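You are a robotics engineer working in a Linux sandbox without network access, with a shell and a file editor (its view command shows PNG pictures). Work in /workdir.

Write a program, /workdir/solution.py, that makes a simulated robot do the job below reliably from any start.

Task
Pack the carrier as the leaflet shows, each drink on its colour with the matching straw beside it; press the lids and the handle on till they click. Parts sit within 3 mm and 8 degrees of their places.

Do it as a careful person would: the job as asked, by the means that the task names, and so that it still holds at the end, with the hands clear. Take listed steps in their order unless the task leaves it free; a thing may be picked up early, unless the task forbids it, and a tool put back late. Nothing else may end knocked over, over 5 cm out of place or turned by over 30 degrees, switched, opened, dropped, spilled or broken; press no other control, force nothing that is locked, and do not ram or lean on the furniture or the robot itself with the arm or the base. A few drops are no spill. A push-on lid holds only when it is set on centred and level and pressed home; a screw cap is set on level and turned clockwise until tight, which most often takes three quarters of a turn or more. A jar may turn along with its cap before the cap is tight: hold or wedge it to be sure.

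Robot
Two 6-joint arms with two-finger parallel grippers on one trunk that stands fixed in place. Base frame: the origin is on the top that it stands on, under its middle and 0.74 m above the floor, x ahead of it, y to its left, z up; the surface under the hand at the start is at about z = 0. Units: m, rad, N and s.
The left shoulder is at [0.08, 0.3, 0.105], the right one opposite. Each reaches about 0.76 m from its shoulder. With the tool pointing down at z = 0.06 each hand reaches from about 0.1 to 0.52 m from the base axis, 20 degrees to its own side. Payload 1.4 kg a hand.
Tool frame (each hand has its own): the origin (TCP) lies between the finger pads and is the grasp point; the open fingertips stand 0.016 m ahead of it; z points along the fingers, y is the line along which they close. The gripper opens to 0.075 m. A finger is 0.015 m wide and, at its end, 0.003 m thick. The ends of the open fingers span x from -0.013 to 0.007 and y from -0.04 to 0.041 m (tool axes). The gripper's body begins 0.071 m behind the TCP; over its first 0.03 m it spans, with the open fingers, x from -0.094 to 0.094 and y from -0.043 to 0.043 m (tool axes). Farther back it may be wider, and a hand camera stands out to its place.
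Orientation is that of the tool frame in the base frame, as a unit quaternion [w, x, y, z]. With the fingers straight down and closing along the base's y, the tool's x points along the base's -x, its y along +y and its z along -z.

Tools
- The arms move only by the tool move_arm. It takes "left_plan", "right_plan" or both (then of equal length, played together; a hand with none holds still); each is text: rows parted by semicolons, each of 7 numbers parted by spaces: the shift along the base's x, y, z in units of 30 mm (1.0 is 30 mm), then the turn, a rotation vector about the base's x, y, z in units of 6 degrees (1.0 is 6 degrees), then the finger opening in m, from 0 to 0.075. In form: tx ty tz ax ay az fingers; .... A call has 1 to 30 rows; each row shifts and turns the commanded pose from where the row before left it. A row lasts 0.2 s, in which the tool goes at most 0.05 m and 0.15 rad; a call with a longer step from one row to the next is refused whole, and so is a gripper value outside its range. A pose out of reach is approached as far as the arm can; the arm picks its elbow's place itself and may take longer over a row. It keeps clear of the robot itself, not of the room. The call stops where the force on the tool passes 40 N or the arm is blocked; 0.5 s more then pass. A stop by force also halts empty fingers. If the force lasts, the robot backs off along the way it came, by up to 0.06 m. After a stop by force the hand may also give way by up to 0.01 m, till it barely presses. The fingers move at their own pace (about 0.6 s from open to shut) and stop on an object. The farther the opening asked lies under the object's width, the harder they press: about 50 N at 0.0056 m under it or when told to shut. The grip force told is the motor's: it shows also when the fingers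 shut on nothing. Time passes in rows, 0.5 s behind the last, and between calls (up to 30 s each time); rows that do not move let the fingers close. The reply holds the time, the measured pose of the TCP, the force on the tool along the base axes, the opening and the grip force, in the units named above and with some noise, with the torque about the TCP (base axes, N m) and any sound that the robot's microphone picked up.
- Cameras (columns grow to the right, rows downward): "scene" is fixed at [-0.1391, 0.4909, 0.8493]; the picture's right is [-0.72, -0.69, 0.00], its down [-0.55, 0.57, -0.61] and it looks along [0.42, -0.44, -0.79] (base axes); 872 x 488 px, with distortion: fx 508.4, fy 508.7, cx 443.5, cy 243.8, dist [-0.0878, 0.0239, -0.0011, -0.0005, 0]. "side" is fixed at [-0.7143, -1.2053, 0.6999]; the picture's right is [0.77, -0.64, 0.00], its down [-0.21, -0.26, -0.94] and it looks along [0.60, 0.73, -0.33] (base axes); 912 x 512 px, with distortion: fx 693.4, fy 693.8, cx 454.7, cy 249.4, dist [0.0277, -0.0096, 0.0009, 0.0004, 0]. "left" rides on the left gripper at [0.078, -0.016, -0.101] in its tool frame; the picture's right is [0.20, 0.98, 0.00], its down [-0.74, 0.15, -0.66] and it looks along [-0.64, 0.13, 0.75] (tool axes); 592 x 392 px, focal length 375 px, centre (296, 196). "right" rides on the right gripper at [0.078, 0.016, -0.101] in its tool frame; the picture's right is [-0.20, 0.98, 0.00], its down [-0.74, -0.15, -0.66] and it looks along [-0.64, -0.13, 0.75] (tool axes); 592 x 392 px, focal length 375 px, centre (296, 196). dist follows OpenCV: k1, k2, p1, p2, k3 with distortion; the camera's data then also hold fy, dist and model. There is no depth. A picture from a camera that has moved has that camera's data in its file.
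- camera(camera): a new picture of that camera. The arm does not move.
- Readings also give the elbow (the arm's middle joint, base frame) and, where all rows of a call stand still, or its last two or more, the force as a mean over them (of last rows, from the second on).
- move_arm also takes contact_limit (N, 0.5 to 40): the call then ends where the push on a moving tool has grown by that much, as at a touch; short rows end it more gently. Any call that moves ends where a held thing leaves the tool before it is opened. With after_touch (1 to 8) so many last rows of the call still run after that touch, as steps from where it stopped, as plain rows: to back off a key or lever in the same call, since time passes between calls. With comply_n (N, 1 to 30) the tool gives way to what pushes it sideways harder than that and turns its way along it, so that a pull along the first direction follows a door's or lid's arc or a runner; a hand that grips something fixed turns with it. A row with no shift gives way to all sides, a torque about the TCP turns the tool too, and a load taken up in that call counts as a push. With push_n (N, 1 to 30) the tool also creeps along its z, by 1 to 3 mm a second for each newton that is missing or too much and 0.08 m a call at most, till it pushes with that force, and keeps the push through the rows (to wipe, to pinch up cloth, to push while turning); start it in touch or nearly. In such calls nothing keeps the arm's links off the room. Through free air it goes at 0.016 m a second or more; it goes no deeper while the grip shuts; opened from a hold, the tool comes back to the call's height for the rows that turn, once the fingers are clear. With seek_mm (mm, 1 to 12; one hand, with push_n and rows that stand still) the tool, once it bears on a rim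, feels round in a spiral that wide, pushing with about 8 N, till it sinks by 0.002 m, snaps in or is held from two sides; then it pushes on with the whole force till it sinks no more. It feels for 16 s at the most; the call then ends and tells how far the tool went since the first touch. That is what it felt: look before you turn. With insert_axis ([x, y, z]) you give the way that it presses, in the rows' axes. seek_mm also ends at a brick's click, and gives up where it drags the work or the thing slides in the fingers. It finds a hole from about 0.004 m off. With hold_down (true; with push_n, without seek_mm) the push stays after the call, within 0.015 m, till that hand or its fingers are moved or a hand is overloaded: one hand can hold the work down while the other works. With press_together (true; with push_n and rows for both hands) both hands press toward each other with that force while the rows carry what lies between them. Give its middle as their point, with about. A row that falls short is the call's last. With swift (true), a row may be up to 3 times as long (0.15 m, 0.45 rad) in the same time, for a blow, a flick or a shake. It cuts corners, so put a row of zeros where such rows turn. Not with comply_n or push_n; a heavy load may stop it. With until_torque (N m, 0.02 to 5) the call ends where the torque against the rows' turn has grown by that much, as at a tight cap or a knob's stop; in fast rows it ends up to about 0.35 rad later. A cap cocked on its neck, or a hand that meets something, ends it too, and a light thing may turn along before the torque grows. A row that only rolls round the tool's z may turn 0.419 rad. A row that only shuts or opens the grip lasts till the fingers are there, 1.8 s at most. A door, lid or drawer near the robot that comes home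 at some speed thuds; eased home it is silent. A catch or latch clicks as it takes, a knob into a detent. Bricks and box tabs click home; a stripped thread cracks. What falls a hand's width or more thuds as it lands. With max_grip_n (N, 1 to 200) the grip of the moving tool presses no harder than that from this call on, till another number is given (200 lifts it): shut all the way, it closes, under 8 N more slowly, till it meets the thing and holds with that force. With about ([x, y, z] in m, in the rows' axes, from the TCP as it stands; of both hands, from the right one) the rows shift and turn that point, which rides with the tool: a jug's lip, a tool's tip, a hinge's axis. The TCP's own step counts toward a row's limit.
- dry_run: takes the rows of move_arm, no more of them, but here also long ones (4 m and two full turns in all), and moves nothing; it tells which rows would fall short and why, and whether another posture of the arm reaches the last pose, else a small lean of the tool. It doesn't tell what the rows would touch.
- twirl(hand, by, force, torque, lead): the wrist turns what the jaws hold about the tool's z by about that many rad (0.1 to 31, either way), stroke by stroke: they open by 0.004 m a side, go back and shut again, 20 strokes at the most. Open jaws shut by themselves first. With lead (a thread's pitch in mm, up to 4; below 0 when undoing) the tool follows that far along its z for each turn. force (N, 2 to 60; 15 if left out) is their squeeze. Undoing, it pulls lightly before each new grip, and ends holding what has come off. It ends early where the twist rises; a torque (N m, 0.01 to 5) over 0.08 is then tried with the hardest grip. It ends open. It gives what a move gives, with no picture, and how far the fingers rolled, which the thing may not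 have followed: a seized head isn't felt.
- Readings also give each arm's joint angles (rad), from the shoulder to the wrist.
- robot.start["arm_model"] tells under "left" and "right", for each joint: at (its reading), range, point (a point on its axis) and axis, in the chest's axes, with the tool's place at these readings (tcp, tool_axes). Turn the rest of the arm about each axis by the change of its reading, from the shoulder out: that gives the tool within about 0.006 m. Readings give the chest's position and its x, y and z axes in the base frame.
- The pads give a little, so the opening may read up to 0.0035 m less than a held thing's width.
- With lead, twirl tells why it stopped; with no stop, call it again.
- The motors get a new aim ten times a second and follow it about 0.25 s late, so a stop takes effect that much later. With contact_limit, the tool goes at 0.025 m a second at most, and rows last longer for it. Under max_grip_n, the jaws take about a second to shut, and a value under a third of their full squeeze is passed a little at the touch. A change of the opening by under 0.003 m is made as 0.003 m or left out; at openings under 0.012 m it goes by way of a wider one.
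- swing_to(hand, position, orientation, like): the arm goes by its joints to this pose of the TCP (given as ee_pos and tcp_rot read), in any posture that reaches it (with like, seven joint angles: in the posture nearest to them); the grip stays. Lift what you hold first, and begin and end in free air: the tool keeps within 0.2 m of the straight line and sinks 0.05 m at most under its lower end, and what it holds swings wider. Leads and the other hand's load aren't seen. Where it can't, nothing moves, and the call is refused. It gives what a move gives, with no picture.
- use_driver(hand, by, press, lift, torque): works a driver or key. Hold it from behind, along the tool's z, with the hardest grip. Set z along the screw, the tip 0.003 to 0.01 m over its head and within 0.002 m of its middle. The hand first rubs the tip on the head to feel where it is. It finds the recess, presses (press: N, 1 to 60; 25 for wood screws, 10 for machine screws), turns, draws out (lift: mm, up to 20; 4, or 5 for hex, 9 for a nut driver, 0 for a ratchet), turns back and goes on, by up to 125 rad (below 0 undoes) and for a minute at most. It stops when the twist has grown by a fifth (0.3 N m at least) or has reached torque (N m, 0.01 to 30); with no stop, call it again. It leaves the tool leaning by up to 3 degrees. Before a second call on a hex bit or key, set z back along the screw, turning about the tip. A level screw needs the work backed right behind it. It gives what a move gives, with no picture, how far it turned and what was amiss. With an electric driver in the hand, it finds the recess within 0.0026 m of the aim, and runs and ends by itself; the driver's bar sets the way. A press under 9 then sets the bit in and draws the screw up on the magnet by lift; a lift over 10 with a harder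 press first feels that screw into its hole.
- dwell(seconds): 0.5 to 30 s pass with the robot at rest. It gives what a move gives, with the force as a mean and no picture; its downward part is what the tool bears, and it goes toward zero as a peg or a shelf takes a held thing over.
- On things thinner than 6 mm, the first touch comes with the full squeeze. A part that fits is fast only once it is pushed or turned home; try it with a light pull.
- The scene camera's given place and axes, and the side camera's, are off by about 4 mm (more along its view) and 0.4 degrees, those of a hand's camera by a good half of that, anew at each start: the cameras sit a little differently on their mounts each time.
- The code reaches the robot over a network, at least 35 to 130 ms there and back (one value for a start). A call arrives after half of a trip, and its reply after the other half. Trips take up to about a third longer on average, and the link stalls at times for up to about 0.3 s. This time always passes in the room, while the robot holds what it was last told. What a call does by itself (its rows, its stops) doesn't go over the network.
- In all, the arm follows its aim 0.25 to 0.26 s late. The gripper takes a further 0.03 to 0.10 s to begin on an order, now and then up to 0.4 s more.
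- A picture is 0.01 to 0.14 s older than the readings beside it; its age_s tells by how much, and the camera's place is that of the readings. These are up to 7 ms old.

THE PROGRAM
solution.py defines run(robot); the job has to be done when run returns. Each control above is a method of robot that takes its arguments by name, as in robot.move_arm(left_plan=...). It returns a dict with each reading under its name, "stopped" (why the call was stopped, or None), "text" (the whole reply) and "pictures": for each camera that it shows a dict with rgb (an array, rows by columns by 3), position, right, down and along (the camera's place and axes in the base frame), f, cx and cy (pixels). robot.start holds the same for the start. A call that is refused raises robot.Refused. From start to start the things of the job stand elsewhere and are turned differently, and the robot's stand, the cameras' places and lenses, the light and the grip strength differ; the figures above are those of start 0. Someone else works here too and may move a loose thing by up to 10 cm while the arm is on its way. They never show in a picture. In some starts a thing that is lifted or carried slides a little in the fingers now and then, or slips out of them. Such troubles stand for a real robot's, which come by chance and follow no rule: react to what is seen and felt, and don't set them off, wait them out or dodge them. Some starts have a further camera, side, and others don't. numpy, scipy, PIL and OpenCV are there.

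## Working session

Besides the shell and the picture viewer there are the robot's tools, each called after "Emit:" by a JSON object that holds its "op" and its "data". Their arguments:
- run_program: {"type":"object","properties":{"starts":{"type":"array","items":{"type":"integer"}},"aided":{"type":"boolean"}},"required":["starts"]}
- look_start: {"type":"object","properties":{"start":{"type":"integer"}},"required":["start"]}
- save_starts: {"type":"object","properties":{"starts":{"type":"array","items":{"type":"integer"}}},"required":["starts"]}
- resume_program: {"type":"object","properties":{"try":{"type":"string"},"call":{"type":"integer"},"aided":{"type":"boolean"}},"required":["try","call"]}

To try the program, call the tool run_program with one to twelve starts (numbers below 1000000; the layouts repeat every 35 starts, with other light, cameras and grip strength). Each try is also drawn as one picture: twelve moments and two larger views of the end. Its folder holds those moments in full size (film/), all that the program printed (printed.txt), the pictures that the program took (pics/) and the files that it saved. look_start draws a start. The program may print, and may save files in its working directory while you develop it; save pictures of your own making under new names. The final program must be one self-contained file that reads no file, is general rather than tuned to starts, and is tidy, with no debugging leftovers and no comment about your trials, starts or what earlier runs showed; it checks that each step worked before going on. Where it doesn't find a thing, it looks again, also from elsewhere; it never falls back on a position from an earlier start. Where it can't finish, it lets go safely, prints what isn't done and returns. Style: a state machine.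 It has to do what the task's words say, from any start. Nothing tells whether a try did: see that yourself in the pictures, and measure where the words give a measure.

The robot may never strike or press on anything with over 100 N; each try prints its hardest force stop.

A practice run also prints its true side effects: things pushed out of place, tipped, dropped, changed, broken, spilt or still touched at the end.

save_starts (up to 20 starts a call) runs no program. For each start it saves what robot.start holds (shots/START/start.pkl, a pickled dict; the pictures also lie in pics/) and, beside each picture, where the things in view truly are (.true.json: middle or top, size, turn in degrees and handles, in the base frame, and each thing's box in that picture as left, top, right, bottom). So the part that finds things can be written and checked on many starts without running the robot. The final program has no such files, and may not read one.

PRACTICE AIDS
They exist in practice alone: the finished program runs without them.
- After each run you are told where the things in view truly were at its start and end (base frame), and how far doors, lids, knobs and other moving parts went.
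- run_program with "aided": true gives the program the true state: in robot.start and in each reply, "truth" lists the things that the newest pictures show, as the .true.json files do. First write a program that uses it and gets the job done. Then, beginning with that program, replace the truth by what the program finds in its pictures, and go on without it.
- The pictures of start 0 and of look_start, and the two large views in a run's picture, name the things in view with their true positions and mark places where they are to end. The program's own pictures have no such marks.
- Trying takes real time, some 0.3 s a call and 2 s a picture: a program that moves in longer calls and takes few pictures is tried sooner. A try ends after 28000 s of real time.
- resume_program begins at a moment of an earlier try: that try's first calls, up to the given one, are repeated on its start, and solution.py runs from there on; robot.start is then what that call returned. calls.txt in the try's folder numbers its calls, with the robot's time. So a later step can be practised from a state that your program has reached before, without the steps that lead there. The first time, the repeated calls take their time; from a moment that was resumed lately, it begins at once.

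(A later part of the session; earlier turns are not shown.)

```bash
cd /workdir && ls runs | tail -20 && ls runs/029_start125 && grep -n -i -E "show|doesn't|straw" runs/029_start125/log.txt | head -120
```

```text
028_start109
028_start110
028_start111
028_start112
028_start113
028_start114
028_start115
028_start94
029_start112
029_start116
029_start117
029_start118
029_start119
029_start120
029_start121
029_start123
029_start124
029_start125
029_start126
rp
calls.pkl
calls.txt
film
film.png
log.txt
ov
pics
printed.txt
solution.py
st
6:     green straw n 52 sup 0.81 nis 0 [ 7.3  2.5 -0.1] [ 0.2  0.7 -0.1]
15:     green straw n 65 sup 0.83 nis 4 [ 1.6  0.4 -0.1] [-0.9  1.8 -0. ]
19:     blue straw n 39 sup 0.92 nis 0 [ 9.3 -1.8 -0.1] [ 0.1 -0.6 -0. ]
20:     yellow straw n 51 sup 0.98 nis 0 [-5.6  2.9 -0.1] [-0.4 -0.4  0. ]
21:     pink straw n 33 sup 0.97 nis 1 [-4.3  2.  -0. ] [-0.4 -1.5  0. ]
31:     green straw n 65 sup 0.92 nis 6 [ 1.5  1.7 -0.2] [ 0.2 -0.5  0.1]
32:     blue straw n 62 sup 0.98 nis 1 [-0.  -0.3 -0.5] [-0.1 -0.1 -0. ]
33:     yellow straw n 30 sup 0.93 nis 1 [-0.3 -0.3 -0. ] [ 0.2  0.3 -0. ]
34:     pink straw n 46 sup 1.00 nis 1 [-0.1 -0.3  0.2] [ 0.2  0.3 -0. ]
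43:     green straw n 74 sup 0.92 nis 1 [ 0.7 -0.5 -0.3] [-0.2 -0.2 -0. ]
44:     blue straw n 69 sup 1.00 nis 0 [ 0.2  0.1 -0.3] [ 0.  -0.1  0. ]
45:     pink straw n 57 sup 1.00 nis 1 [-0.1 -0.2  0. ] [-0.2 -0.2  0. ]
57:     green straw n 59 sup 0.98 nis 0 [0.2 0.  0.2] [ 0.1 -0.1 -0. ]
58:     blue straw n 75 sup 0.97 nis 2 [-0.1 -0.3 -0.2] [ 0.1  0.1 -0. ]
59:     yellow straw n 72 sup 1.00 nis 1 [-0.1 -0.1 -0.3] [ 0.3 -0.  -0. ]
60:     pink straw n 72 sup 0.99 nis 1 [ 0.1 -0.1 -0.1] [-0.2 -0.2  0. ]
182:     yellow straw n 88 sup 0.97 nis 3 [-0.5  0.3 -0.5] [ 0.3  0.4 -0. ]
183:     pink straw n 40 sup 0.95 nis 2 [-0.3 -0.2 -0.5] [-0.1  0.9  0. ]
189:     yellow straw n 74 sup 0.93 nis 1 [ 0.2  0.1 -0.1] [ 0.1 -0.2  0. ]
190:     pink straw n 25 sup 1.00 nis 1 [-0.2 -0.1 -0.2] [-0.1  0.5  0. ]
200:     yellow straw n 62 sup 0.98 nis 3 [-0.7  0.  -0.1] [ 0.  -0.2 -0. ]
211:     yellow straw n 25 sup 1.00 nis 0 [ 0.2  0.1 -0.1] [ 0.  -0.1  0. ]
244:     blue straw n 78 sup 0.97 nis 3 [-0.1  0.   0.3] [ 0.  -0.1 -0. ]
245:     pink straw n 31 sup 1.00 nis 1 [-0.2 -0.1  0.3] [ 0.  -0.2 -0. ]
252:     blue straw n 66 sup 1.00 nis 2 [-0.4 -0.  -0. ] [ 0.   0.1 -0. ]
262:     blue straw n 49 sup 1.00 nis 1 [0.4 0.3 0. ] [ 0.1 -0.3  0. ]
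273:     pink straw n 34 sup 1.00 nis 1 [0.1 0.1 0.2] [ 0.1 -0.2  0. ]
308:     green straw n 42 sup 1.00 nis 5 [5.9 1.1 0.2] [ 1.5 -0.9  0. ]
309:  SHIFT green straw table [5.5 1.  0.3] [ 1.1 -0.7  0. ]
319:     green straw n 34 sup 1.00 nis 1 [0.2 0.5 0.1] [ 0.3 -0.2  0. ]
346:     green straw n 46 sup 1.00 nis 2 [-0.   0.2  0.1] [ 0.4 -0.   0. ]
347:     blue straw n 39 sup 1.00 nis 1 [0.  0.  0.1] [ 0. -0.  0.]
354:     blue straw n 85 sup 0.99 nis 5 [-0.3  0.1 -0.1] [-0.1  0.3  0. ]
355:     yellow straw n 69 sup 0.99 nis 5 [-0.3  0.2 -0.2] [0.1 0.2 0. ]
356:     pink straw n 78 sup 0.96 nis 3 [-0.3  0.1 -0.1] [0.  0.2 0. ]
370:     green straw n 62 sup 0.94 nis 5 [ 0.1 -0.  -0.1] [-0.8 -1.8 -0. ]
371:     blue straw n 49 sup 0.98 nis 2 [0.2 0.1 0.1] [-0. -0.  0.]
372:     yellow straw n 68 sup 1.00 nis 0 [ 0.1  0.1 -0. ] [ 0. -0.  0.]
373:     pink straw n 64 sup 0.98 nis 1 [ 0.2  0.  -0.2] [-0.2 -0.2  0. ]
381:     green straw n 68 sup 0.97 nis 0 [ 0.3 -0.1 -0.2] [-0.3 -0.2  0. ]
382:     blue straw n 126 sup 0.98 nis 3 [ 0.  -0.1 -0.2] [-0.4  0.3  0.1]
383:     yellow straw n 41 sup 1.00 nis 1 [-0.3  0.2 -0.2] [0.3 0.5 0. ]
384:     pink straw n 56 sup 0.98 nis 2 [-0.8  0.1 -0.3] [ 0.1  0.6 -0. ]
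388:     green straw n 77 sup 0.90 nis 3 [ 0.3 -0.3 -0.3] [-0.2 -0.1  0. ]
389:     blue straw n 122 sup 0.99 nis 2 [-0.1 -0.1 -0.4] [-0.2  0.4  0. ]
390:     yellow straw n 35 sup 1.00 nis 0 [-0.  -0.  -0.1] [0.1 0.2 0. ]
391:     pink straw n 52 sup 0.98 nis 1 [-0.4 -0.  -0.2] [ 0.   0.4 -0. ]
396:     green straw n 33 sup 1.00 nis 2 [ 0.2 -0.3 -0.5] [-0.2  0.1  0. ]
397:     blue straw n 68 sup 1.00 nis 0 [-0.1 -0.1 -0.2] [-0.   0.1 -0. ]
398:     yellow straw n 25 sup 0.96 nis 1 [-0.1  0.1 -0.3] [ 0.1  0.2 -0. ]
399:     pink straw n 46 sup 0.98 nis 2 [-0.3 -0.  -0.2] [ 0.   0.2 -0. ]
407:     green straw n 160 sup 0.96 nis 3 [ 0.4  0.1 -0.1] [-0.2 -0.1  0. ]
408:     blue straw n 74 sup 0.92 nis 2 [ 0.2 -0.1 -0.1] [-0.1  0.1  0. ]
409:     yellow straw n 36 sup 0.97 nis 1 [ 0.2 -0.2  0.1] [-0.  0.  0.]
410:     pink straw n 52 sup 0.94 nis 1 [-0.1 -0.1 -0.1] [0.  0.3 0. ]
418:     green straw n 29 sup 1.00 nis 2 [-0.1  0.  -0.1] [-0.   0.2  0. ]
458:     yellow straw n 48 sup 1.00 nis 2 [-0.1 -0.2 -0. ] [ 0.1 -0.  -0. ]
459:     pink straw n 48 sup 1.00 nis 0 [-0.  -0.  -0.1] [-0.1  0.   0. ]
465:     yellow straw n 39 sup 0.97 nis 3 [-0.   0.1 -0. ] [0.1 0.  0. ]
466:     pink straw n 24 sup 1.00 nis 0 [ 0. -0.  0.] [-0.  0.  0.]
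473:     yellow straw n 22 sup 0.95 nis 1 [0. 0. 0.] [ 0. -0. -0.]
481:     yellow straw n 32 sup 1.00 nis 2 [0.1 0.2 0.2] [ 0. -0.  0.]
490:     green straw n 39 sup 0.97 nis 1 [0.1 0.  0.1] [ 0.  -0.1  0. ]
491:     blue straw n 60 sup 0.98 nis 2 [-0.2  0.  -0. ] [-0.   0.1 -0. ]
492:     yellow straw n 102 sup 1.00 nis 4 [-0.3  0.1  0.1] [ 0.1  0.3 -0. ]
493:     pink straw n 105 sup 0.97 nis 3 [-0.3  0.   0.1] [ 0.   0.2 -0. ]
501:     green straw n 32 sup 0.97 nis 1 [-0.  0. -0.] [ 0.1 -0.1 -0. ]
502:     blue straw n 54 sup 0.96 nis 1 [-0.2 -0.   0. ] [-0.   0.1 -0. ]
503:     yellow straw n 103 sup 0.99 nis 4 [-0.2  0.1  0. ] [ 0.1  0.2 -0. ]
504:     pink straw n 100 sup 0.99 nis 3 [-0.4  0.1  0. ] [ 0.   0.2 -0. ]
515:     blue straw n 41 sup 0.98 nis 3 [-0.5 -0.1 -0.2] [-0.   0.1 -0. ]
516:     yellow straw n 104 sup 0.99 nis 7 [-0.4 -0.1 -0.2] [ 0.  0. -0.]
517:     pink straw n 87 sup 0.99 nis 1 [-0.6 -0.1 -0.2] [-0.   0.2 -0. ]
527:     green straw n 22 sup 0.95 nis 1 [0.1 0.  0.1] [ 0. -0.  0.]
528:     blue straw n 44 sup 1.00 nis 0 [-0.  -0.1  0.1] [-0.  0. -0.]
529:     yellow straw n 103 sup 0.99 nis 7 [-0.3  0.1 -0. ] [ 0.1  0.1 -0. ]
530:     pink straw n 92 sup 0.99 nis 1 [-0.2 -0.1  0. ] [-0.1  0.2  0. ]
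537:     green straw n 29 sup 1.00 nis 2 [ 0.2  0.2 -0. ] [ 0.1 -0.1  0. ]
538:     blue straw n 53 sup 1.00 nis 2 [ 0.1  0.1 -0. ] [-0.   0.1  0. ]
539:     yellow straw n 104 sup 0.99 nis 4 [-0.1  0.2 -0.1] [0.1 0.2 0. ]
540:     pink straw n 97 sup 0.99 nis 5 [-0.3  0.1  0.1] [ 0.   0.2 -0. ]
557:     green straw n 26 sup 0.96 nis 1 [-0.   0.1 -0.1] [ 0. -0. -0.]
558:     blue straw n 50 sup 1.00 nis 1 [-0.1  0.1 -0.2] [0.  0.1 0. ]
559:     yellow straw n 92 sup 0.99 nis 3 [-0.2  0.1 -0.2] [ 0.1  0.1 -0. ]
560:     pink straw n 114 sup 0.98 nis 3 [-0.3  0.1 -0.2] [ 0.   0.1 -0. ]
578:     green straw n 23 sup 1.00 nis 1 [0.2 0.1 0. ] [ 0.1 -0.1  0. ]
579:     blue straw n 45 sup 1.00 nis 0 [ 0.1 -0.   0.1] [-0. -0.  0.]
580:     yellow straw n 90 sup 1.00 nis 1 [ 0.1  0.2 -0. ] [0.1 0.2 0. ]
581:     pink straw n 62 sup 0.98 nis 1 [-0.1 -0.1  0. ] [ 0.  0. -0.]
589:     blue straw n 38 sup 1.00 nis 1 [-0.   0.2 -0.1] [-0.2 -0.   0. ]
590:     pink straw n 86 sup 1.00 nis 2 [-0.1 -0.  -0.1] [ 0.1  0.  -0. ]
595:     pink straw n 81 sup 1.00 nis 1 [-0.2 -0.  -0.3] [ 0.1  0.1 -0. ]
601:     pink straw n 71 sup 1.00 nis 2 [-0.1  0.1 -0.2] [0. 0. 0.]
608:     yellow straw n 30 sup 0.97 nis 1 [-0.1 -0.1 -0. ] [ 0.1  0.  -0. ]
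609:     pink straw n 89 sup 0.99 nis 3 [-0.1  0.1 -0.1] [-0.  0.  0.]
622:     green straw n 47 sup 0.98 nis 1 [0.1 0.1 0.1] [ 0.2 -0.1  0. ]
632:     green straw n 46 sup 1.00 nis 2 [-0.2 -0.1 -0. ] [ 0.2 -0.1 -0. ]
645:     green straw n 34 sup 1.00 nis 2 [ 0.2  0.3 -0. ] [ 0.1 -0.1  0. ]
667:     green straw n 67 sup 1.00 nis 3 [-0.2  0.  -0.2] [ 0.1 -0.  -0. ]
674:     blue straw n 92 sup 1.00 nis 5 [0.1 0.4 0.3] [-0.2 -0.1  0.1]
675:     yellow straw n 50 sup 1.00 nis 1 [0.1 0.1 0.2] [0.2 0.1 0. ]
676:     pink straw n 96 sup 1.00 nis 4 [-0.1  0.4  0. ] [0.1 0.1 0. ]
680:     blue straw n 52 sup 0.98 nis 0 [ 0.  -0.2 -0.1] [-0.2 -0.1  0. ]
681:     yellow straw n 44 sup 1.00 nis 2 [-0.1 -0.2  0. ] [ 0.3  0.1 -0. ]
682:     pink straw n 84 sup 0.99 nis 3 [-0.1 -0.  -0.1] [ 0.1  0.1 -0. ]
687:     blue straw n 34 sup 0.97 nis 2 [0.  0.2 0.1] [-0.2 -0.1  0. ]
688:     yellow straw n 36 sup 0.81 nis 1 [-0.  -0.   0.1] [ 0.2  0.1 -0. ]
689:     pink straw n 68 sup 0.99 nis 1 [-0.1 -0.  -0. ] [-0.  0. -0.]
695:     pink straw n 75 sup 0.99 nis 5 [-0.   0.1  0. ] [0. 0. 0.]
708:     blue straw n 37 sup 1.00 nis 2 [ 0.1  0.2 -0.2] [-0.  0.  0.]
709:     yellow straw n 85 sup 1.00 nis 4 [-0.2  0.  -0.2] [-0.   0.1 -0. ]
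710:     pink straw n 72 sup 0.97 nis 2 [-0.2 -0.1 -0.2] [-0.1  0.1 -0. ]
721:     blue straw n 37 sup 1.00 nis 4 [ 0.2  0.2 -0.1] [-0.  0.  0.]
722:     yellow straw n 85 sup 0.99 nis 4 [ 0.1  0.2 -0.2] [-0.   0.1  0. ]
723:     pink straw n 72 sup 1.00 nis 2 [-0.1  0.  -0.1] [-0.1  0.1  0. ]
738:     blue straw n 24 sup 1.00 nis 1 [-0.2 -0.1 -0.1] [-0.  0. -0.]
739:     yellow straw n 88 sup 0.99 nis 5 [-0.4 -0.2 -0.3] [ 0.  0. -0.]
740:     pink straw n 61 sup 0.98 nis 1 [-0.3 -0.1 -0.1] [-0.   0.1 -0. ]
762:     blue straw n 21 sup 1.00 nis 1 [0.1 0.1 0.1] [-0. -0.  0.]
763:     yellow straw n 68 sup 1.00 nis 2 [-0.1  0.  -0.1] [-0.1  0.1  0. ]
```

```bash
cd /workdir && wc -l src/* && cat src/p8_job*
```

```text
   208 src/p1_geometry.py
   115 src/p2_parts.py
   311 src/p3_vision.py
   130 src/p4_arm.py
   377 src/p5_belief.py
   341 src/p6_plan.py
   101 src/p7_pilot.py
   439 src/p8_job.py
  2022 total
# ---------------------------------------------------------------- the job

State = Enum("State", "RAISE SURVEY CHOOSE APPROACH GRASP LIFT CARRY SHOW ALIGN INSERT TOUCH PRESS WITHDRAW RELEASE CHECK RECOVER LET_GO INSPECT FINISH DONE")
TABLE_GRID = np.array([(x, y, z) for x in np.arange(0.1, 0.52, 0.04) for y in np.arange(-0.6, 0.75, 0.04) for z in (0.0, 0.09)])
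LID_SEAT = 78.5 * MM
BETWEEN_ARMS = np.array([0.3, 0.0, 0.16])
MOST_STRAIN, LEAST_PRESS = 0.21, 20     # rad that a joint's aim may lead; N under which a click isn't to be expected
MOST_SETBACKS, MOST_LOOKS = 10, 40      # for one task; for one part that isn't found


@dataclass(eq=False)
class Task:
    """One seat to fill: the step of the leaflet and the parts that would do."""
    name: str
    step: int
    parts: list
    seat: Seat
    clicked: Thing = None
    setbacks: int = 0

    def __post_init__(self):
        for part in self.parts:
            part.seats.append(self.seat)


def leaflet():
    """All parts, and the tasks that the leaflet sets."""
    carrier = Thing("carrier", CARRIER)
    drinks = {colour: Thing(f"{colour} drink", drink(colour)) for colour in COLOURS}
    lids = [Thing(f"lid {k + 1}", LID) for k in range(len(COLOURS))]

    def into_carrier(step_number, thing, place):
        return Task(thing.name, step_number, [thing], Seat(carrier, pose(np.array([*place, FLOOR]) * MM), thing.kind.depth))

    tasks = [into_carrier(2, drinks[colour], WELLS[colour]) for colour in COLOURS]
    tasks += [Task(f"lid of the {colour} drink", 3, lids, Seat(drinks[colour], pose(LID_SEAT * UP), LID.depth)) for colour in COLOURS]
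    tasks += [into_carrier(4, Thing("bottle", BOTTLE), (107, 0)), into_carrier(4, Thing("ice pack", PACK), (0, 0))]
    tasks += [into_carrier(5, Thing(f"{colour} straw", straw(colour)), SOCKETS[colour]) for colour in COLOURS]
    tasks += [into_carrier(6, Thing("handle", HANDLE), (0, 0))]
    return [carrier] + list(dict.fromkeys(part for task in tasks for part in task.parts)), tasks


def tolerance(shift_mm, turn_deg):
    """The matrix that scales an error so that it is one at these sizes."""
    return np.sqrt(inverse(spread(shift_mm, turn_deg)))


class Job:
    """The state machine. Each state is a method that returns the next state."""

    def __init__(self, robot):
        self.arms = [Arm(robot, side) for side in JOINT_SIGN]
        things, self.tasks = leaflet()
        self.belief = Belief(self.arms, things)
        self.pilot = Pilot(self.belief)
        self.carrier = self.belief.carrier
        self.times_seen = np.zeros(len(TABLE_GRID))
        self.task = self.part = self.plan = self.arm = self.goal = None
        self.spin = np.eye(4)               # how the part is turned in its seat
        self.clear_height = 0.0             # at which the part is free of where it stood
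        self.entries = self.troubles = 0    # with the present grip
        self.seen_from_aside = False
        self.stray_setbacks = self.inspections = 0

    def run(self, state=State.RAISE):
        while state is not State.DONE:
            try:
                state = getattr(self, f"on_{state.name.lower()}")()
            except (Blocked, np.linalg.LinAlgError) as trouble:
                state = self.setback(trouble)
        for task in self.tasks:
            if not self.done(task):
                print(f"not done: {task.name}")

    # ---- helpers

    def setback(self, why, then=State.RECOVER):
        print(f"{self.task.name if self.task else 'looking round'}: {why}")
        self.troubles += 1
        if self.task:
            self.task.setbacks += 1
        else:
            self.stray_setbacks += 1
        return then if max(self.troubles, self.stray_setbacks) < 2 * MOST_SETBACKS else State.FINISH

    def sits(self, part, seat):
        sideways, up, tilt = self.belief.offset(part, seat)
        return sideways < 5 * MM and up < max(5 * MM, 0.4 * seat.depth) and tilt < 8 * DEG

    def done(self, task):
        return any(part.parent is task.seat.host and not part.missing and (task.clicked is part if part.kind.press else self.sits(part, task.seat))
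                   for part in task.parts)

    def spare_parts(self, task):
        """The parts that a task could be done with now."""
        host = task.seat.host
        ready = host.local is not None and not host.missing and (host is self.carrier or host.parent is self.carrier)
        parts = [part for part in task.parts if ready and part.local is not None and not part.missing and part.parent in (None, host)]
        return [part for part in parts if part.parent is host] or parts

    def holding(self):
        return self.part is not None and self.part.parent is self.arm and self.arm.gripped > 0

    def clicked(self):
        if self.part.kind.press and self.goal is self.task.seat and "snap" in self.arm.heard:
            self.task.clicked = self.part
        return self.task.clicked is self.part

    def entered(self):
        """Whether the part in the hand has gone down into its goal."""
        sideways, up, tilt = self.belief.offset(self.part, self.goal)
        upright = self.belief.where(self.part)[2, 2] > np.cos(6 * DEG)
        return up < max(3.6 * MM, 0.3 * self.goal.depth) and (self.goal.host is None or sideways < 4 * MM and tilt < 5 * DEG and upright)

    def other_arm(self):
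        return next(arm for arm in self.arms if arm is not self.arm)

    def grasp_pose(self, back=0.0):
        return self.belief.where(self.part) @ self.plan.hold @ pose(-back * UP)

    def in_hand(self):
        return inverse(self.belief.where(self.arm)) @ self.belief.where(self.part)

    def seat_pose(self, height):
        """The tool's pose with the part that high over its goal."""
        return pose(height * UP) @ self.belief.where(self.goal) @ self.spin @ inverse(self.in_hand())

    def entry_pose(self):
        """The tool's pose just over the goal's rim, from which a dip takes the part in squarely."""
        return self.pilot.before_dip(self.arm, self.seat_pose(self.goal.depth - 2 * MM), self.in_hand()[:3, 3], 7 * MM)

    def look_at(self, parts):
        """Looks at parts from a new place."""
        targets = np.vstack([apply(self.belief.where(part), part.kind.skin[RANDOM.integers(len(part.kind.skin), size=30)]) for part in parts])
        self.pilot.inspect(self.arms, targets, (0.17, 0.32))

    def in_doubt(self):
        return self.goal.host is not None and norm(self.belief.doubt(self.part, self.goal.host)[:2]) > 0.9 * MM

    def look_from_aside(self):
        """Has the free hand look at the held part, at its foot above all, across the other camera's line of sight."""
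        skin, where = self.part.kind.skin, self.belief.where(self.part)
        shuns = unit(where[:3, 3] - self.belief.camera(self.arm)[:3, 3])
        self.seen_from_aside = any(self.pilot.inspect([self.other_arm()], apply(where, skin), distances, np.exp(-skin[:, 2] / 0.03), shuns)
                                   for distances in ((0.15, 0.3), (0.25, 0.45)))
        self.pilot.park(self.other_arm())

    def interest(self, wanted):
        """How much a look at each point of the table's grid is worth."""
        def near(things, radius):
            places = np.array([self.belief.where(thing)[:3, 3] for thing in things]).reshape(-1, 1, 3)
            return np.exp(-0.5 * (norm((TABLE_GRID - places)[..., :2], axis=2) / radius) ** 2).max(0, initial=0)

        if self.carrier.local is None:
            return np.exp(-np.abs(TABLE_GRID - [0.35, 0.1, 0]).sum(1) / 0.1) * 0.3 ** self.times_seen
        loose = [thing for thing in self.belief.known() if thing.parent is None and thing is not self.carrier]
        missing = [thing for thing in wanted if thing.missing]
        worth = 0.01 + any(thing.local is None for thing in wanted) * (0.15 + near(loose, 0.07))
        worth += 3 * near(missing, 0.06) + 0.3 * near(missing, 0.2)
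        worth += 3 * near([thing for thing in wanted if thing.local is not None and not thing.missing], 0.03)
        return worth * 0.3 ** self.times_seen

    # ---- states

    def on_raise(self):
        for arm in self.arms:
            arm.follow([arm.q - 0.5 * np.eye(6)[1]], LADEN)
            arm.set_jaws(OPEN)
        return State.SURVEY

    def on_survey(self):
        """Looks round until every part has been seen twice, and the carrier by both hands."""
        idle = [arm for arm in self.arms if self.pilot.load(arm) is None]
        blind = [arm for arm in idle if not self.belief.carrier_views[arm]]
        for thing in self.belief.things:
            thing.vain_looks = thing.vain_looks + 1 if not thing.found or thing is self.carrier and blind else 0
        wanted = [thing for thing in self.belief.things if 0 < thing.vain_looks <= MOST_LOOKS]
        self.pilot.floor = TALLEST if wanted else 0.0
        if not wanted:
            self.times_seen[:] = 0
            return State.CHOOSE
        if blind and self.carrier in wanted and self.carrier.local is not None and not self.carrier.missing:
            seen = self.pilot.inspect(blind, apply(self.belief.where(self.carrier), CARRIER.rims["rim"][0][::8]), (0.2, 0.32))
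        else:
            seen = self.pilot.inspect(idle, TABLE_GRID, (0.24, 0.38), self.interest(wanted))
        if seen:
            self.times_seen += self.belief.sees(*seen, TABLE_GRID)
        return State.SURVEY

    def on_choose(self):
        """Picks the next seat of the leaflet's current step, and the best way to fill it."""
        if self.holding():
            return State.CARRY
        self.task = self.part = None
        waiting = [task for task in self.tasks if task.setbacks < MOST_SETBACKS and self.spare_parts(task) and not self.done(task)]
        if not waiting:
            return State.INSPECT
        self.task = min(waiting, key=lambda task: (task.step, task.setbacks // 3, -self.belief.where(task.seat)[0, 3]))
        seat, whim, self.troubles = self.task.seat, 0.5 * max(0, self.task.setbacks - 1), 0
        for part in sorted(self.spare_parts(self.task), key=lambda part: self.belief.offset(part, seat)[0]):
            pushable = part.kind.crown and self.sits(part, seat) and self.task.setbacks % 4 != 3
            self.part, self.plan = part, pushable and best_push(self.belief, part, seat, whim) or best_plan(self.belief, part, seat, whim)
            if self.plan:
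                break
        else:
            self.part.missing = self.part.parent is None
            return self.setback("no grip reaches both the part and its seat", State.SURVEY)
        self.arm, self.goal = self.plan.arm, self.plan.goal
        self.arm.heard = ""
        self.belief.heed = [self.carrier, self.part, self.task.seat.host]
        return State.APPROACH if self.plan.grip else State.TOUCH

    def on_approach(self):
        """Brings the open fingers round the part, looking again at each stage."""
        arm, part = self.arm, self.part
        planned, first_look = self.belief.where(part), self.belief.looks + 1
        self.pilot.park(self.other_arm())
        arm.set_jaws(self.plan.opening)
        if not self.pilot.travel(arm, self.pilot.space(arm).joints(self.grasp_pose(BACK_OFF))):
            return self.setback("no way to the part", State.SURVEY)
        for back in (0.03, 0.0):
            self.belief.look(arm)
            part.missing |= back == 0 and part.parent is None and part.seen_at < first_look
            if part.missing or norm(apply(self.belief.where(part) - planned, part.kind.skin), axis=1).max() > 0.02:
                return self.setback("the part isn't where it was")
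            if self.done(self.task):
                return State.RECOVER
            self.pilot.slide(arm, self.grasp_pose(back))
        return State.GRASP

    def on_grasp(self):
        arm, part, grip = self.arm, self.part, self.plan.grip
        self.belief.look(arm)
        if norm(self.pilot.error(arm, self.grasp_pose(), np.zeros(3))[:3]) > 0.018:
            return self.setback("the part isn't between the fingers")
        axes = np.kron(np.eye(2), self.grasp_pose()[:3, :3].T)
        self.pilot.settle(arm, self.grasp_pose(), np.zeros(3), tolerance((1.8, 1.0, 1.8), (1.2, 3, 1.2)) @ axes)
        arm.set_jaws(0, part.kind.squeeze)
        if abs(arm.opening / MM - grip.width) > 6:
            part.missing = True
            return self.setback(f"the fingers closed to {arm.opening / MM:.0f} mm")
        resting = part.parent is self.goal.host and part.kind.press and self.sits(part, self.goal)
        self.spin = about(UP, np.pi * (self.belief.where(part)[:3, 0] @ self.belief.where(self.goal)[:3, 0] < 0))
        if part.kind.round:
            self.spin = about(UP, twist_of(inverse(self.belief.where(self.goal)) @ self.belief.where(part))[5])
        self.clear_height = self.belief.where(part)[2, 3] + lift_height(part)
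        self.belief.leave_stand(part)
        self.belief.take(part, arm, grip)
        arm.gripped = min(way.width for way in part.kind.grips) * MM
        self.task.clicked, self.entries, self.troubles = None, 0, 0
        return State.PRESS if resting else State.LIFT

    def on_lift(self):
        """Raises the part, and once more if it is seen to have slid down in the fingers."""
        for _ in range(2):
            short = self.clear_height - self.belief.where(self.part)[2, 3]
            if short > 0.012:
                self.pilot.slide(self.arm, pose(short * UP) @ self.belief.where(self.arm))
                self.belief.look(self.arm)
        return State.CARRY

    def on_carry(self):
        """Takes the part to just over its goal, turned the way that leaves the hand most room."""
        if self.troubles >= 3:
            self.goal = self.part.home
        elif self.carrier.missing:
            return self.setback("the carrier isn't where it was", State.SURVEY)
        self.pilot.park(self.other_arm())
        space = Space(self.belief, self.arm, self.arm.opening + JAW_ROOM / 2, ignore=[self.part])
        turns, height = spins(self.part.kind), self.goal.depth + self.part.kind.droop + HOVER
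        costs = space.effort(pick_stages(self.belief.where(self.goal) @ turns @ inverse(self.in_hand()), height), least=0.0)
        for k in np.argsort(costs)[:4]:
            self.spin = turns[k]
            if np.isfinite(costs[k]) and self.pilot.travel(self.arm, space.joints(self.seat_pose(height))):
                self.entries = 0
                return State.ALIGN
        return self.setback("no way to the seat")

    def on_show(self):
        """Holds a part out between the arms, where the other hand can see how it sits in the fingers."""
        space = self.pilot.space(self.arm)
        shifts, turns = RANDOM.uniform(-1, 1, (2, 600, 3)) * [[[0.07, 0.12, 0.08]], [[0, 0, np.pi]]]
        tools = pose(BETWEEN_ARMS + shifts, turns) @ inverse(self.in_hand())
        costs = space.effort(tools[:, None], least=0.015) + 10 * norm(shifts, axis=1)
        if np.isfinite(costs.min()) and self.pilot.travel(self.arm, space.joints(tools[costs.argmin()])):
            self.look_from_aside()
        return State.CARRY

    def on_align(self):
        """Measures the part against its goal, with the other hand's camera too if need be, and centres it over the rim."""
        arm, part, goal = self.arm, self.part, self.goal
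        self.belief.look(arm)
        sideways, _, tilt = self.belief.offset(part, goal)
        if goal.host and (self.carrier.missing or goal.host.missing) or sideways > 0.02 or tilt > 12 * DEG:
            return self.setback("the part isn't over its seat")
        self.pilot.slide(arm, self.entry_pose())
        self.belief.look(arm)
        if self.in_doubt() or self.entries > 0:
            self.look_from_aside()
        dither = pose(RANDOM.normal(size=3) * [1, 1, 0] * 0.8 * MM * (self.entries > 1))
        scale = tolerance((0.8, 0.8, 2.5), (1.5, 1.5, 10 if part.kind.round else 0.8))
        self.entries += 1
        left_over = self.pilot.settle(arm, dither @ self.entry_pose(), self.in_hand()[:3, 3], scale, tries=12)
        return State.INSERT if left_over < 1.5 + 0.5 * self.entries else State.WITHDRAW

    def on_insert(self):
        arm, part, goal = self.arm, self.part, self.goal
        self.pilot.dip(arm, self.in_hand()[:3, 3], self.belief.offset(part, goal)[1] - max(goal.depth - 14 * MM, -2 * MM))
        if goal.depth > 0.01 and self.belief.offset(part, goal)[1] < goal.depth - 4 * MM:
            self.pilot.slide(arm, self.seat_pose(-3 * MM), SLOW / 2)
        self.belief.look(arm)
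        if not self.entered() and self.in_doubt():
            self.look_from_aside()
        if self.entered():
            return State.PRESS if part.kind.press and goal is self.task.seat else State.RELEASE
        if goal.host and goal.depth > 0.01:
            self.belief.feel_rim(part, goal)
        return State.WITHDRAW

    def on_touch(self):
        """Sets the shut fingertips on a part that sits in its seat but hasn't clicked."""
        arm = self.arm

        def over(height):
            return pose(height * UP) @ self.grasp_pose()

        self.pilot.park(self.other_arm())
        if not self.pilot.travel(arm, self.pilot.space(arm).joints(over(BACK_OFF / 2))):
            return self.setback("no way to the part", State.SURVEY)
        arm.set_jaws(0, 25)
        self.belief.look(arm)
        self.pilot.slide(arm, over(8 * MM))
        self.belief.look(arm)
        if self.part.missing or not self.sits(self.part, self.goal):
            return self.setback("the part isn't where it was")
        tip = apply(inverse(self.plan.hold), self.part.kind.crown * UP[None])[0]
        self.pilot.settle(arm, self.pilot.before_dip(arm, over(0), tip, 5 * MM), tip, tolerance((1.2, 1.2, 2.5), 5))
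        self.pilot.dip(arm, tip, 7 * MM)
        return State.PRESS

    def on_press(self):
        """Presses ever harder until the click. Without one the part is let go, so that it settles, and is pressed another way."""
        arm = self.arm
        start, strain = arm.aim.copy(), self.pilot.strain(arm, self.in_hand()[:3, 3], -UP)
        most = min(self.part.kind.press, MOST_STRAIN / np.abs(strain).max())
        steps_left = 2
        for level in np.linspace(0.25, 1, 7) * most if most > LEAST_PRESS else []:
            arm.send(np.linspace(arm.aim, start + level * strain, 4)[1:])
            steps_left -= self.clicked()
            if not steps_left:
                break
        arm.relax()
        if self.clicked():
            return State.RELEASE
        self.belief.look(arm)
        return State.WITHDRAW if self.holding() and not self.entered() else State.RELEASE

    def on_withdraw(self):
        """Lifts a part off the rim for another try; a drink that it has tilted drops back."""
        goal = self.goal
        self.pilot.slide(self.arm, pose((goal.depth + HOVER - self.belief.offset(self.part, goal)[1]) * UP) @ self.belief.where(self.arm))
        if goal.host and goal.host.seats:
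            self.belief.give(goal.host, goal.host.seats[0])
        if self.entries >= 2 and not self.seen_from_aside:
            return self.setback("the part doesn't go in, and the other hand can't see it there", State.SHOW)
        return State.ALIGN if self.entries < 4 else self.setback("the part doesn't go in")

    def on_release(self):
        arm = self.arm
        self.belief.give(self.part, self.goal)
        if self.plan.grip:
            arm.set_jaws(arm.opening + JAW_ROOM * (0.6 if self.goal.host else 1), self.part.kind.squeeze)
        self.pilot.slide(arm, self.belief.where(arm) @ pose(-BACK_OFF * UP))
        return State.CHECK

    def on_check(self):
        """Sees that the part is where it was left."""
        first_look = self.belief.looks + 1
        self.belief.look(self.arm)
        for _ in range(2):
            if self.part.seen_at < first_look:
                self.look_at([self.part])
        if self.done(self.task):
            return State.SURVEY
        if self.goal is not self.task.seat or self.sits(self.part, self.goal) and not self.part.missing:
            return self.setback("set down, to be taken up another way", State.SURVEY)
        return self.setback("the part doesn't sit in its place", State.SURVEY)

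    def on_recover(self):
        """Gets the hand clear after trouble."""
        if self.part is None:
            return State.SURVEY
        arm = self.arm
        arm.relax()
        if (self.holding() or not self.plan.grip) and self.clicked():
            return State.RELEASE
        if self.holding() and self.troubles >= 6:
            return State.LET_GO
        if self.holding():
            self.pilot.ease(arm, max(0.01, self.goal.depth + HOVER - self.belief.offset(self.part, self.goal)[1]) * UP)
            return State.SURVEY
        if self.part.parent is arm:
            self.belief.lose(self.part)
        arm.set_jaws(max(self.plan.opening, arm.opening + JAW_ROOM / 2))
        self.pilot.ease(arm, -BACK_OFF * self.belief.where(arm)[:3, 2])
        return State.SURVEY

    def on_let_go(self):
        """Lowers a part that can't be brought anywhere as far as it goes, and leaves it there."""
        if self.troubles < 8:
            self.pilot.ease(self.arm, -0.2 * UP)
        self.arm.set_jaws(self.plan.opening)
        return State.RECOVER

    def on_inspect(self):
        """Looks the packed carrier over once more."""
        self.belief.heed, first_look = self.belief.things, self.belief.looks + 1
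        done = [task for task in self.tasks if self.done(task)]
        self.inspections += 1
        for _ in range(4):
            unseen = [thing for thing in self.belief.things if thing.parent is not None and thing.seen_at < first_look]
            if unseen:
                self.look_at(unseen)
        return State.FINISH if self.inspections > 2 or all(self.done(task) for task in done) else State.SURVEY

    def on_finish(self):
        """Leaves both hands empty and clear of the work."""
        for arm in self.arms:
            with contextlib.suppress(Blocked):
                if arm.gripped:
                    self.pilot.ease(arm, -0.2 * UP)
                    arm.set_jaws(arm.opening + JAW_ROOM)
                    self.belief.lose(self.pilot.load(arm))
                self.pilot.park(arm)
        return State.DONE


def run(robot):
    Job(robot).run()
```

```bash
cd /workdir && cat runs/029_start125/printed.txt | head -30; grep -n -E "^(==|--|\[|STATE|[0-9 .]+ ?[A-Z]{4,})" runs/029_start125/log.txt | tail -5; sed -n 1,12p runs/029_start125/log.txt; cat mk.py; ls; cat dev*.py | head -120
```

```text
lid of the green drink: the part isn't where it was
yellow straw: the part doesn't go in, and the other hand can't see it there
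yellow straw: the part doesn't go in, and the other hand can't see it there
yellow straw: the part doesn't go in, and the other hand can't see it there
yellow straw: set down, to be taken up another way
handle: set down, to be taken up another way
done 15 calls 641 looks 188
566:   TEXT None ['heard: snap']
651:   TEXT None ['heard: snap']
747:   TEXT None ['heard: snap']
1442:  SHIFT yellow straw held [-13.8  -9.2   0.9] [-4.5  6.9  0. ]
1678:   TEXT None ['heard: snap']
RAISE call 0 t 0 
SURVEY call 4 t 7 
     fingers n 233 sup 0.88 nis 2 [-0.1 -0.9  0.2] [ 0.2 -0.2 -0.1]
     carrier n 527 sup 0.98 nis 0 [-9.4  3.3  3.4] [ 0.4  0.9 -5.3]
     lid 1 n 146 sup 0.93 nis 2 [ 1.1  6.4 -0.5] [ 0.1 -0.3  0.1]
     green straw n 52 sup 0.81 nis 0 [ 7.3  2.5 -0.1] [ 0.2  0.7 -0.1]
  look 1 right 1.9s  missing [] unknown 13
SURVEY call 6 t 12 
     fingers n 240 sup 0.91 nis 5 [-0.6  2.1  2.7] [0.1 0.2 0. ]
     carrier n 446 sup 1.00 nis 1 [-0.6 13.6 -2.1] [1.3 0.3 1.6]
  look 2 left 0.9s  missing [] unknown 13
SURVEY call 8 t 18 
import sys
from dev import source
# python mk.py final | python mk.py dev "CFG overrides"
s=source(9)
if sys.argv[1]!='final': s+='\n# ======== dev tail\n'+open('/workdir/devlib.py').read()+open('/workdir/tail.py').read()+'\n'+'\n'.join(sys.argv[2:])+'\n'
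open('/workdir/solution.py','w').write(s);compile(s,'s','exec')
an1.py
an10.py
an11.py
an12.py
an13.py
an14.py
an15.py
an16.py
an17.py
an18.py
an19.py
an2.py
an20.py
an21.py
an22.py
an23.py
an24.py
an25.py
an26.py
an27.py
an28.py
an29.py
an3.py
an30.py
an31.py
an32.py
an4.py
an40.py
an41.py
an42.py
an43.py
an44.py
an45.py
an46.py
an47.py
an48.py
an49.py
an5.py
an50.py
an51.py
an52.py
an53.py
an54.py
an55.py
an56.py
an57.py
an58.py
an59.py
an6.py
an60.py
an61.py
an62.py
an63.py
an64.py
an65.py
an66.py
an67.py
an68.py
an69.py
an7.py
an8.py
an9.py
ba.py
ba2.py
body.pkl
chk.py
dev.py
devlib.py
e1.py
e10.py
e11.py
e12.py
e13.py
e14.py
e15.py
e16.py
e17.py
e18.py
e19.py
e2.py
e20.py
e21.py
e3.py
e4.py
e5.py
e6.py
e7.py
e8.py
e9.py
ed.py
explib.py
f1.pkl
f2.pkl
final_v1.py
fit2.py
fit3.py
fitfinger.py
fitshape.py
g.npy
hook1.py
hook2.py
hookcam.py
kin.py
lg.py
mk.py
mont.py
o1.txt
o2.txt
ov.py
pics
reach.py
rp.py
runs
shots
sm.py
solution.py
src
src_bak1
src_bak10
src_bak2
src_bak3
src_bak4
src_bak5
src_bak6
src_bak7
src_bak8
src_bak9
start0
t1.py
tags.py
tail.py
tb.py
tm.py
tplan.py
tplan_a.txt
tplan_b.txt
tplan_old.txt
tplan_out.txt
view
vis0.py
zoom.py
import glob,pickle,json,os
def source(upto=99):
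    return ''.join(open(f).read() for f in sorted(glob.glob('/workdir/src/p[0-9]_*.py')) if int(os.path.basename(f)[1])<=upto)
# dev helpers; exec'd after source()
import pickle,json,time
np.set_printoptions(precision=1,suppress=True,linewidth=200)
def all_things():
    T=[Thing('carrier',CARRIER)]
    T+=[Thing(c+' drink',drink(c)) for c in COLOURS]+[Thing('lid %d'%k,LID) for k in range(4)]
    T+=[Thing('bottle',BOTTLE),Thing('ice pack',PACK)]+[Thing(c+' straw',straw(c)) for c in COLOURS]+[Thing('handle',HANDLE)]
    return T
TN={'carrier':'cup carrier','drink':'jelly drink','lid':'drink lid','bottle':'syrup bottle','ice pack':'tall ice pack','straw':'wide straw','handle':'carrier handle'}
def mid(b,t):
    c=np.vstack([s.corners for s in t.kind.solids]);return apply(b.where(t),((c.min(0)+c.max(0))/2)[None])[0]
def nearest(b,t,TH):
    c=[x for x in TH if x['name']==TN[t.kind.name]]
    if not c:return None,None
    m=mid(b,t);x=min(c,key=lambda x:norm(m-x['centre']));return x,m-x['centre']
def overlay(b,arm,view,scale=1):
    im=np.clip(view.rgb[...,::-1],0,255).astype(np.uint8).copy()
    im=cv2.resize(im,None,fx=scale,fy=scale,interpolation=cv2.INTER_CUBIC)
    for t in b.known():
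        w=inverse(b.camera(arm))@b.where(t)
        e=outline(view,t.solids,t.kind.rims,w,b.seen_from(arm,[t]))
        col=(0,0,255) if t.missing else (0,255,0) if t.seen_at==b.looks else (255,255,0)
        for p in view.project(e.points): 
            x,y=np.rint((p+.5)*scale-.5).astype(int);im[y,x]=col
            if scale>1: im[y:y+2,x:x+2]=col
    return im
def trace_absorb(out=print):
    _a=Belief.absorb
    def absorb(s,arm,node,found):
        exp,rates=s.relative(arm,node);soft=np.eye(6);I=soft@found.information
        d=twist_of(inverse(exp)@found.where);pull=soft@found.pull+I@d;C=rates@s.covariance@rates.T
        Ci=np.linalg.pinv(I,rcond=1e-9);nis=pull@Ci@np.linalg.solve(np.eye(6)+I@C,pull)
        _a(s,arm,node,found)
        out('    ',getattr(node,'name','fingers'),'n',found.count,'sup %.2f'%found.support,'nis %.0f'%nis,d[:3]*1000,d[3:]/DEG)
    Belief.absorb=absorb
```

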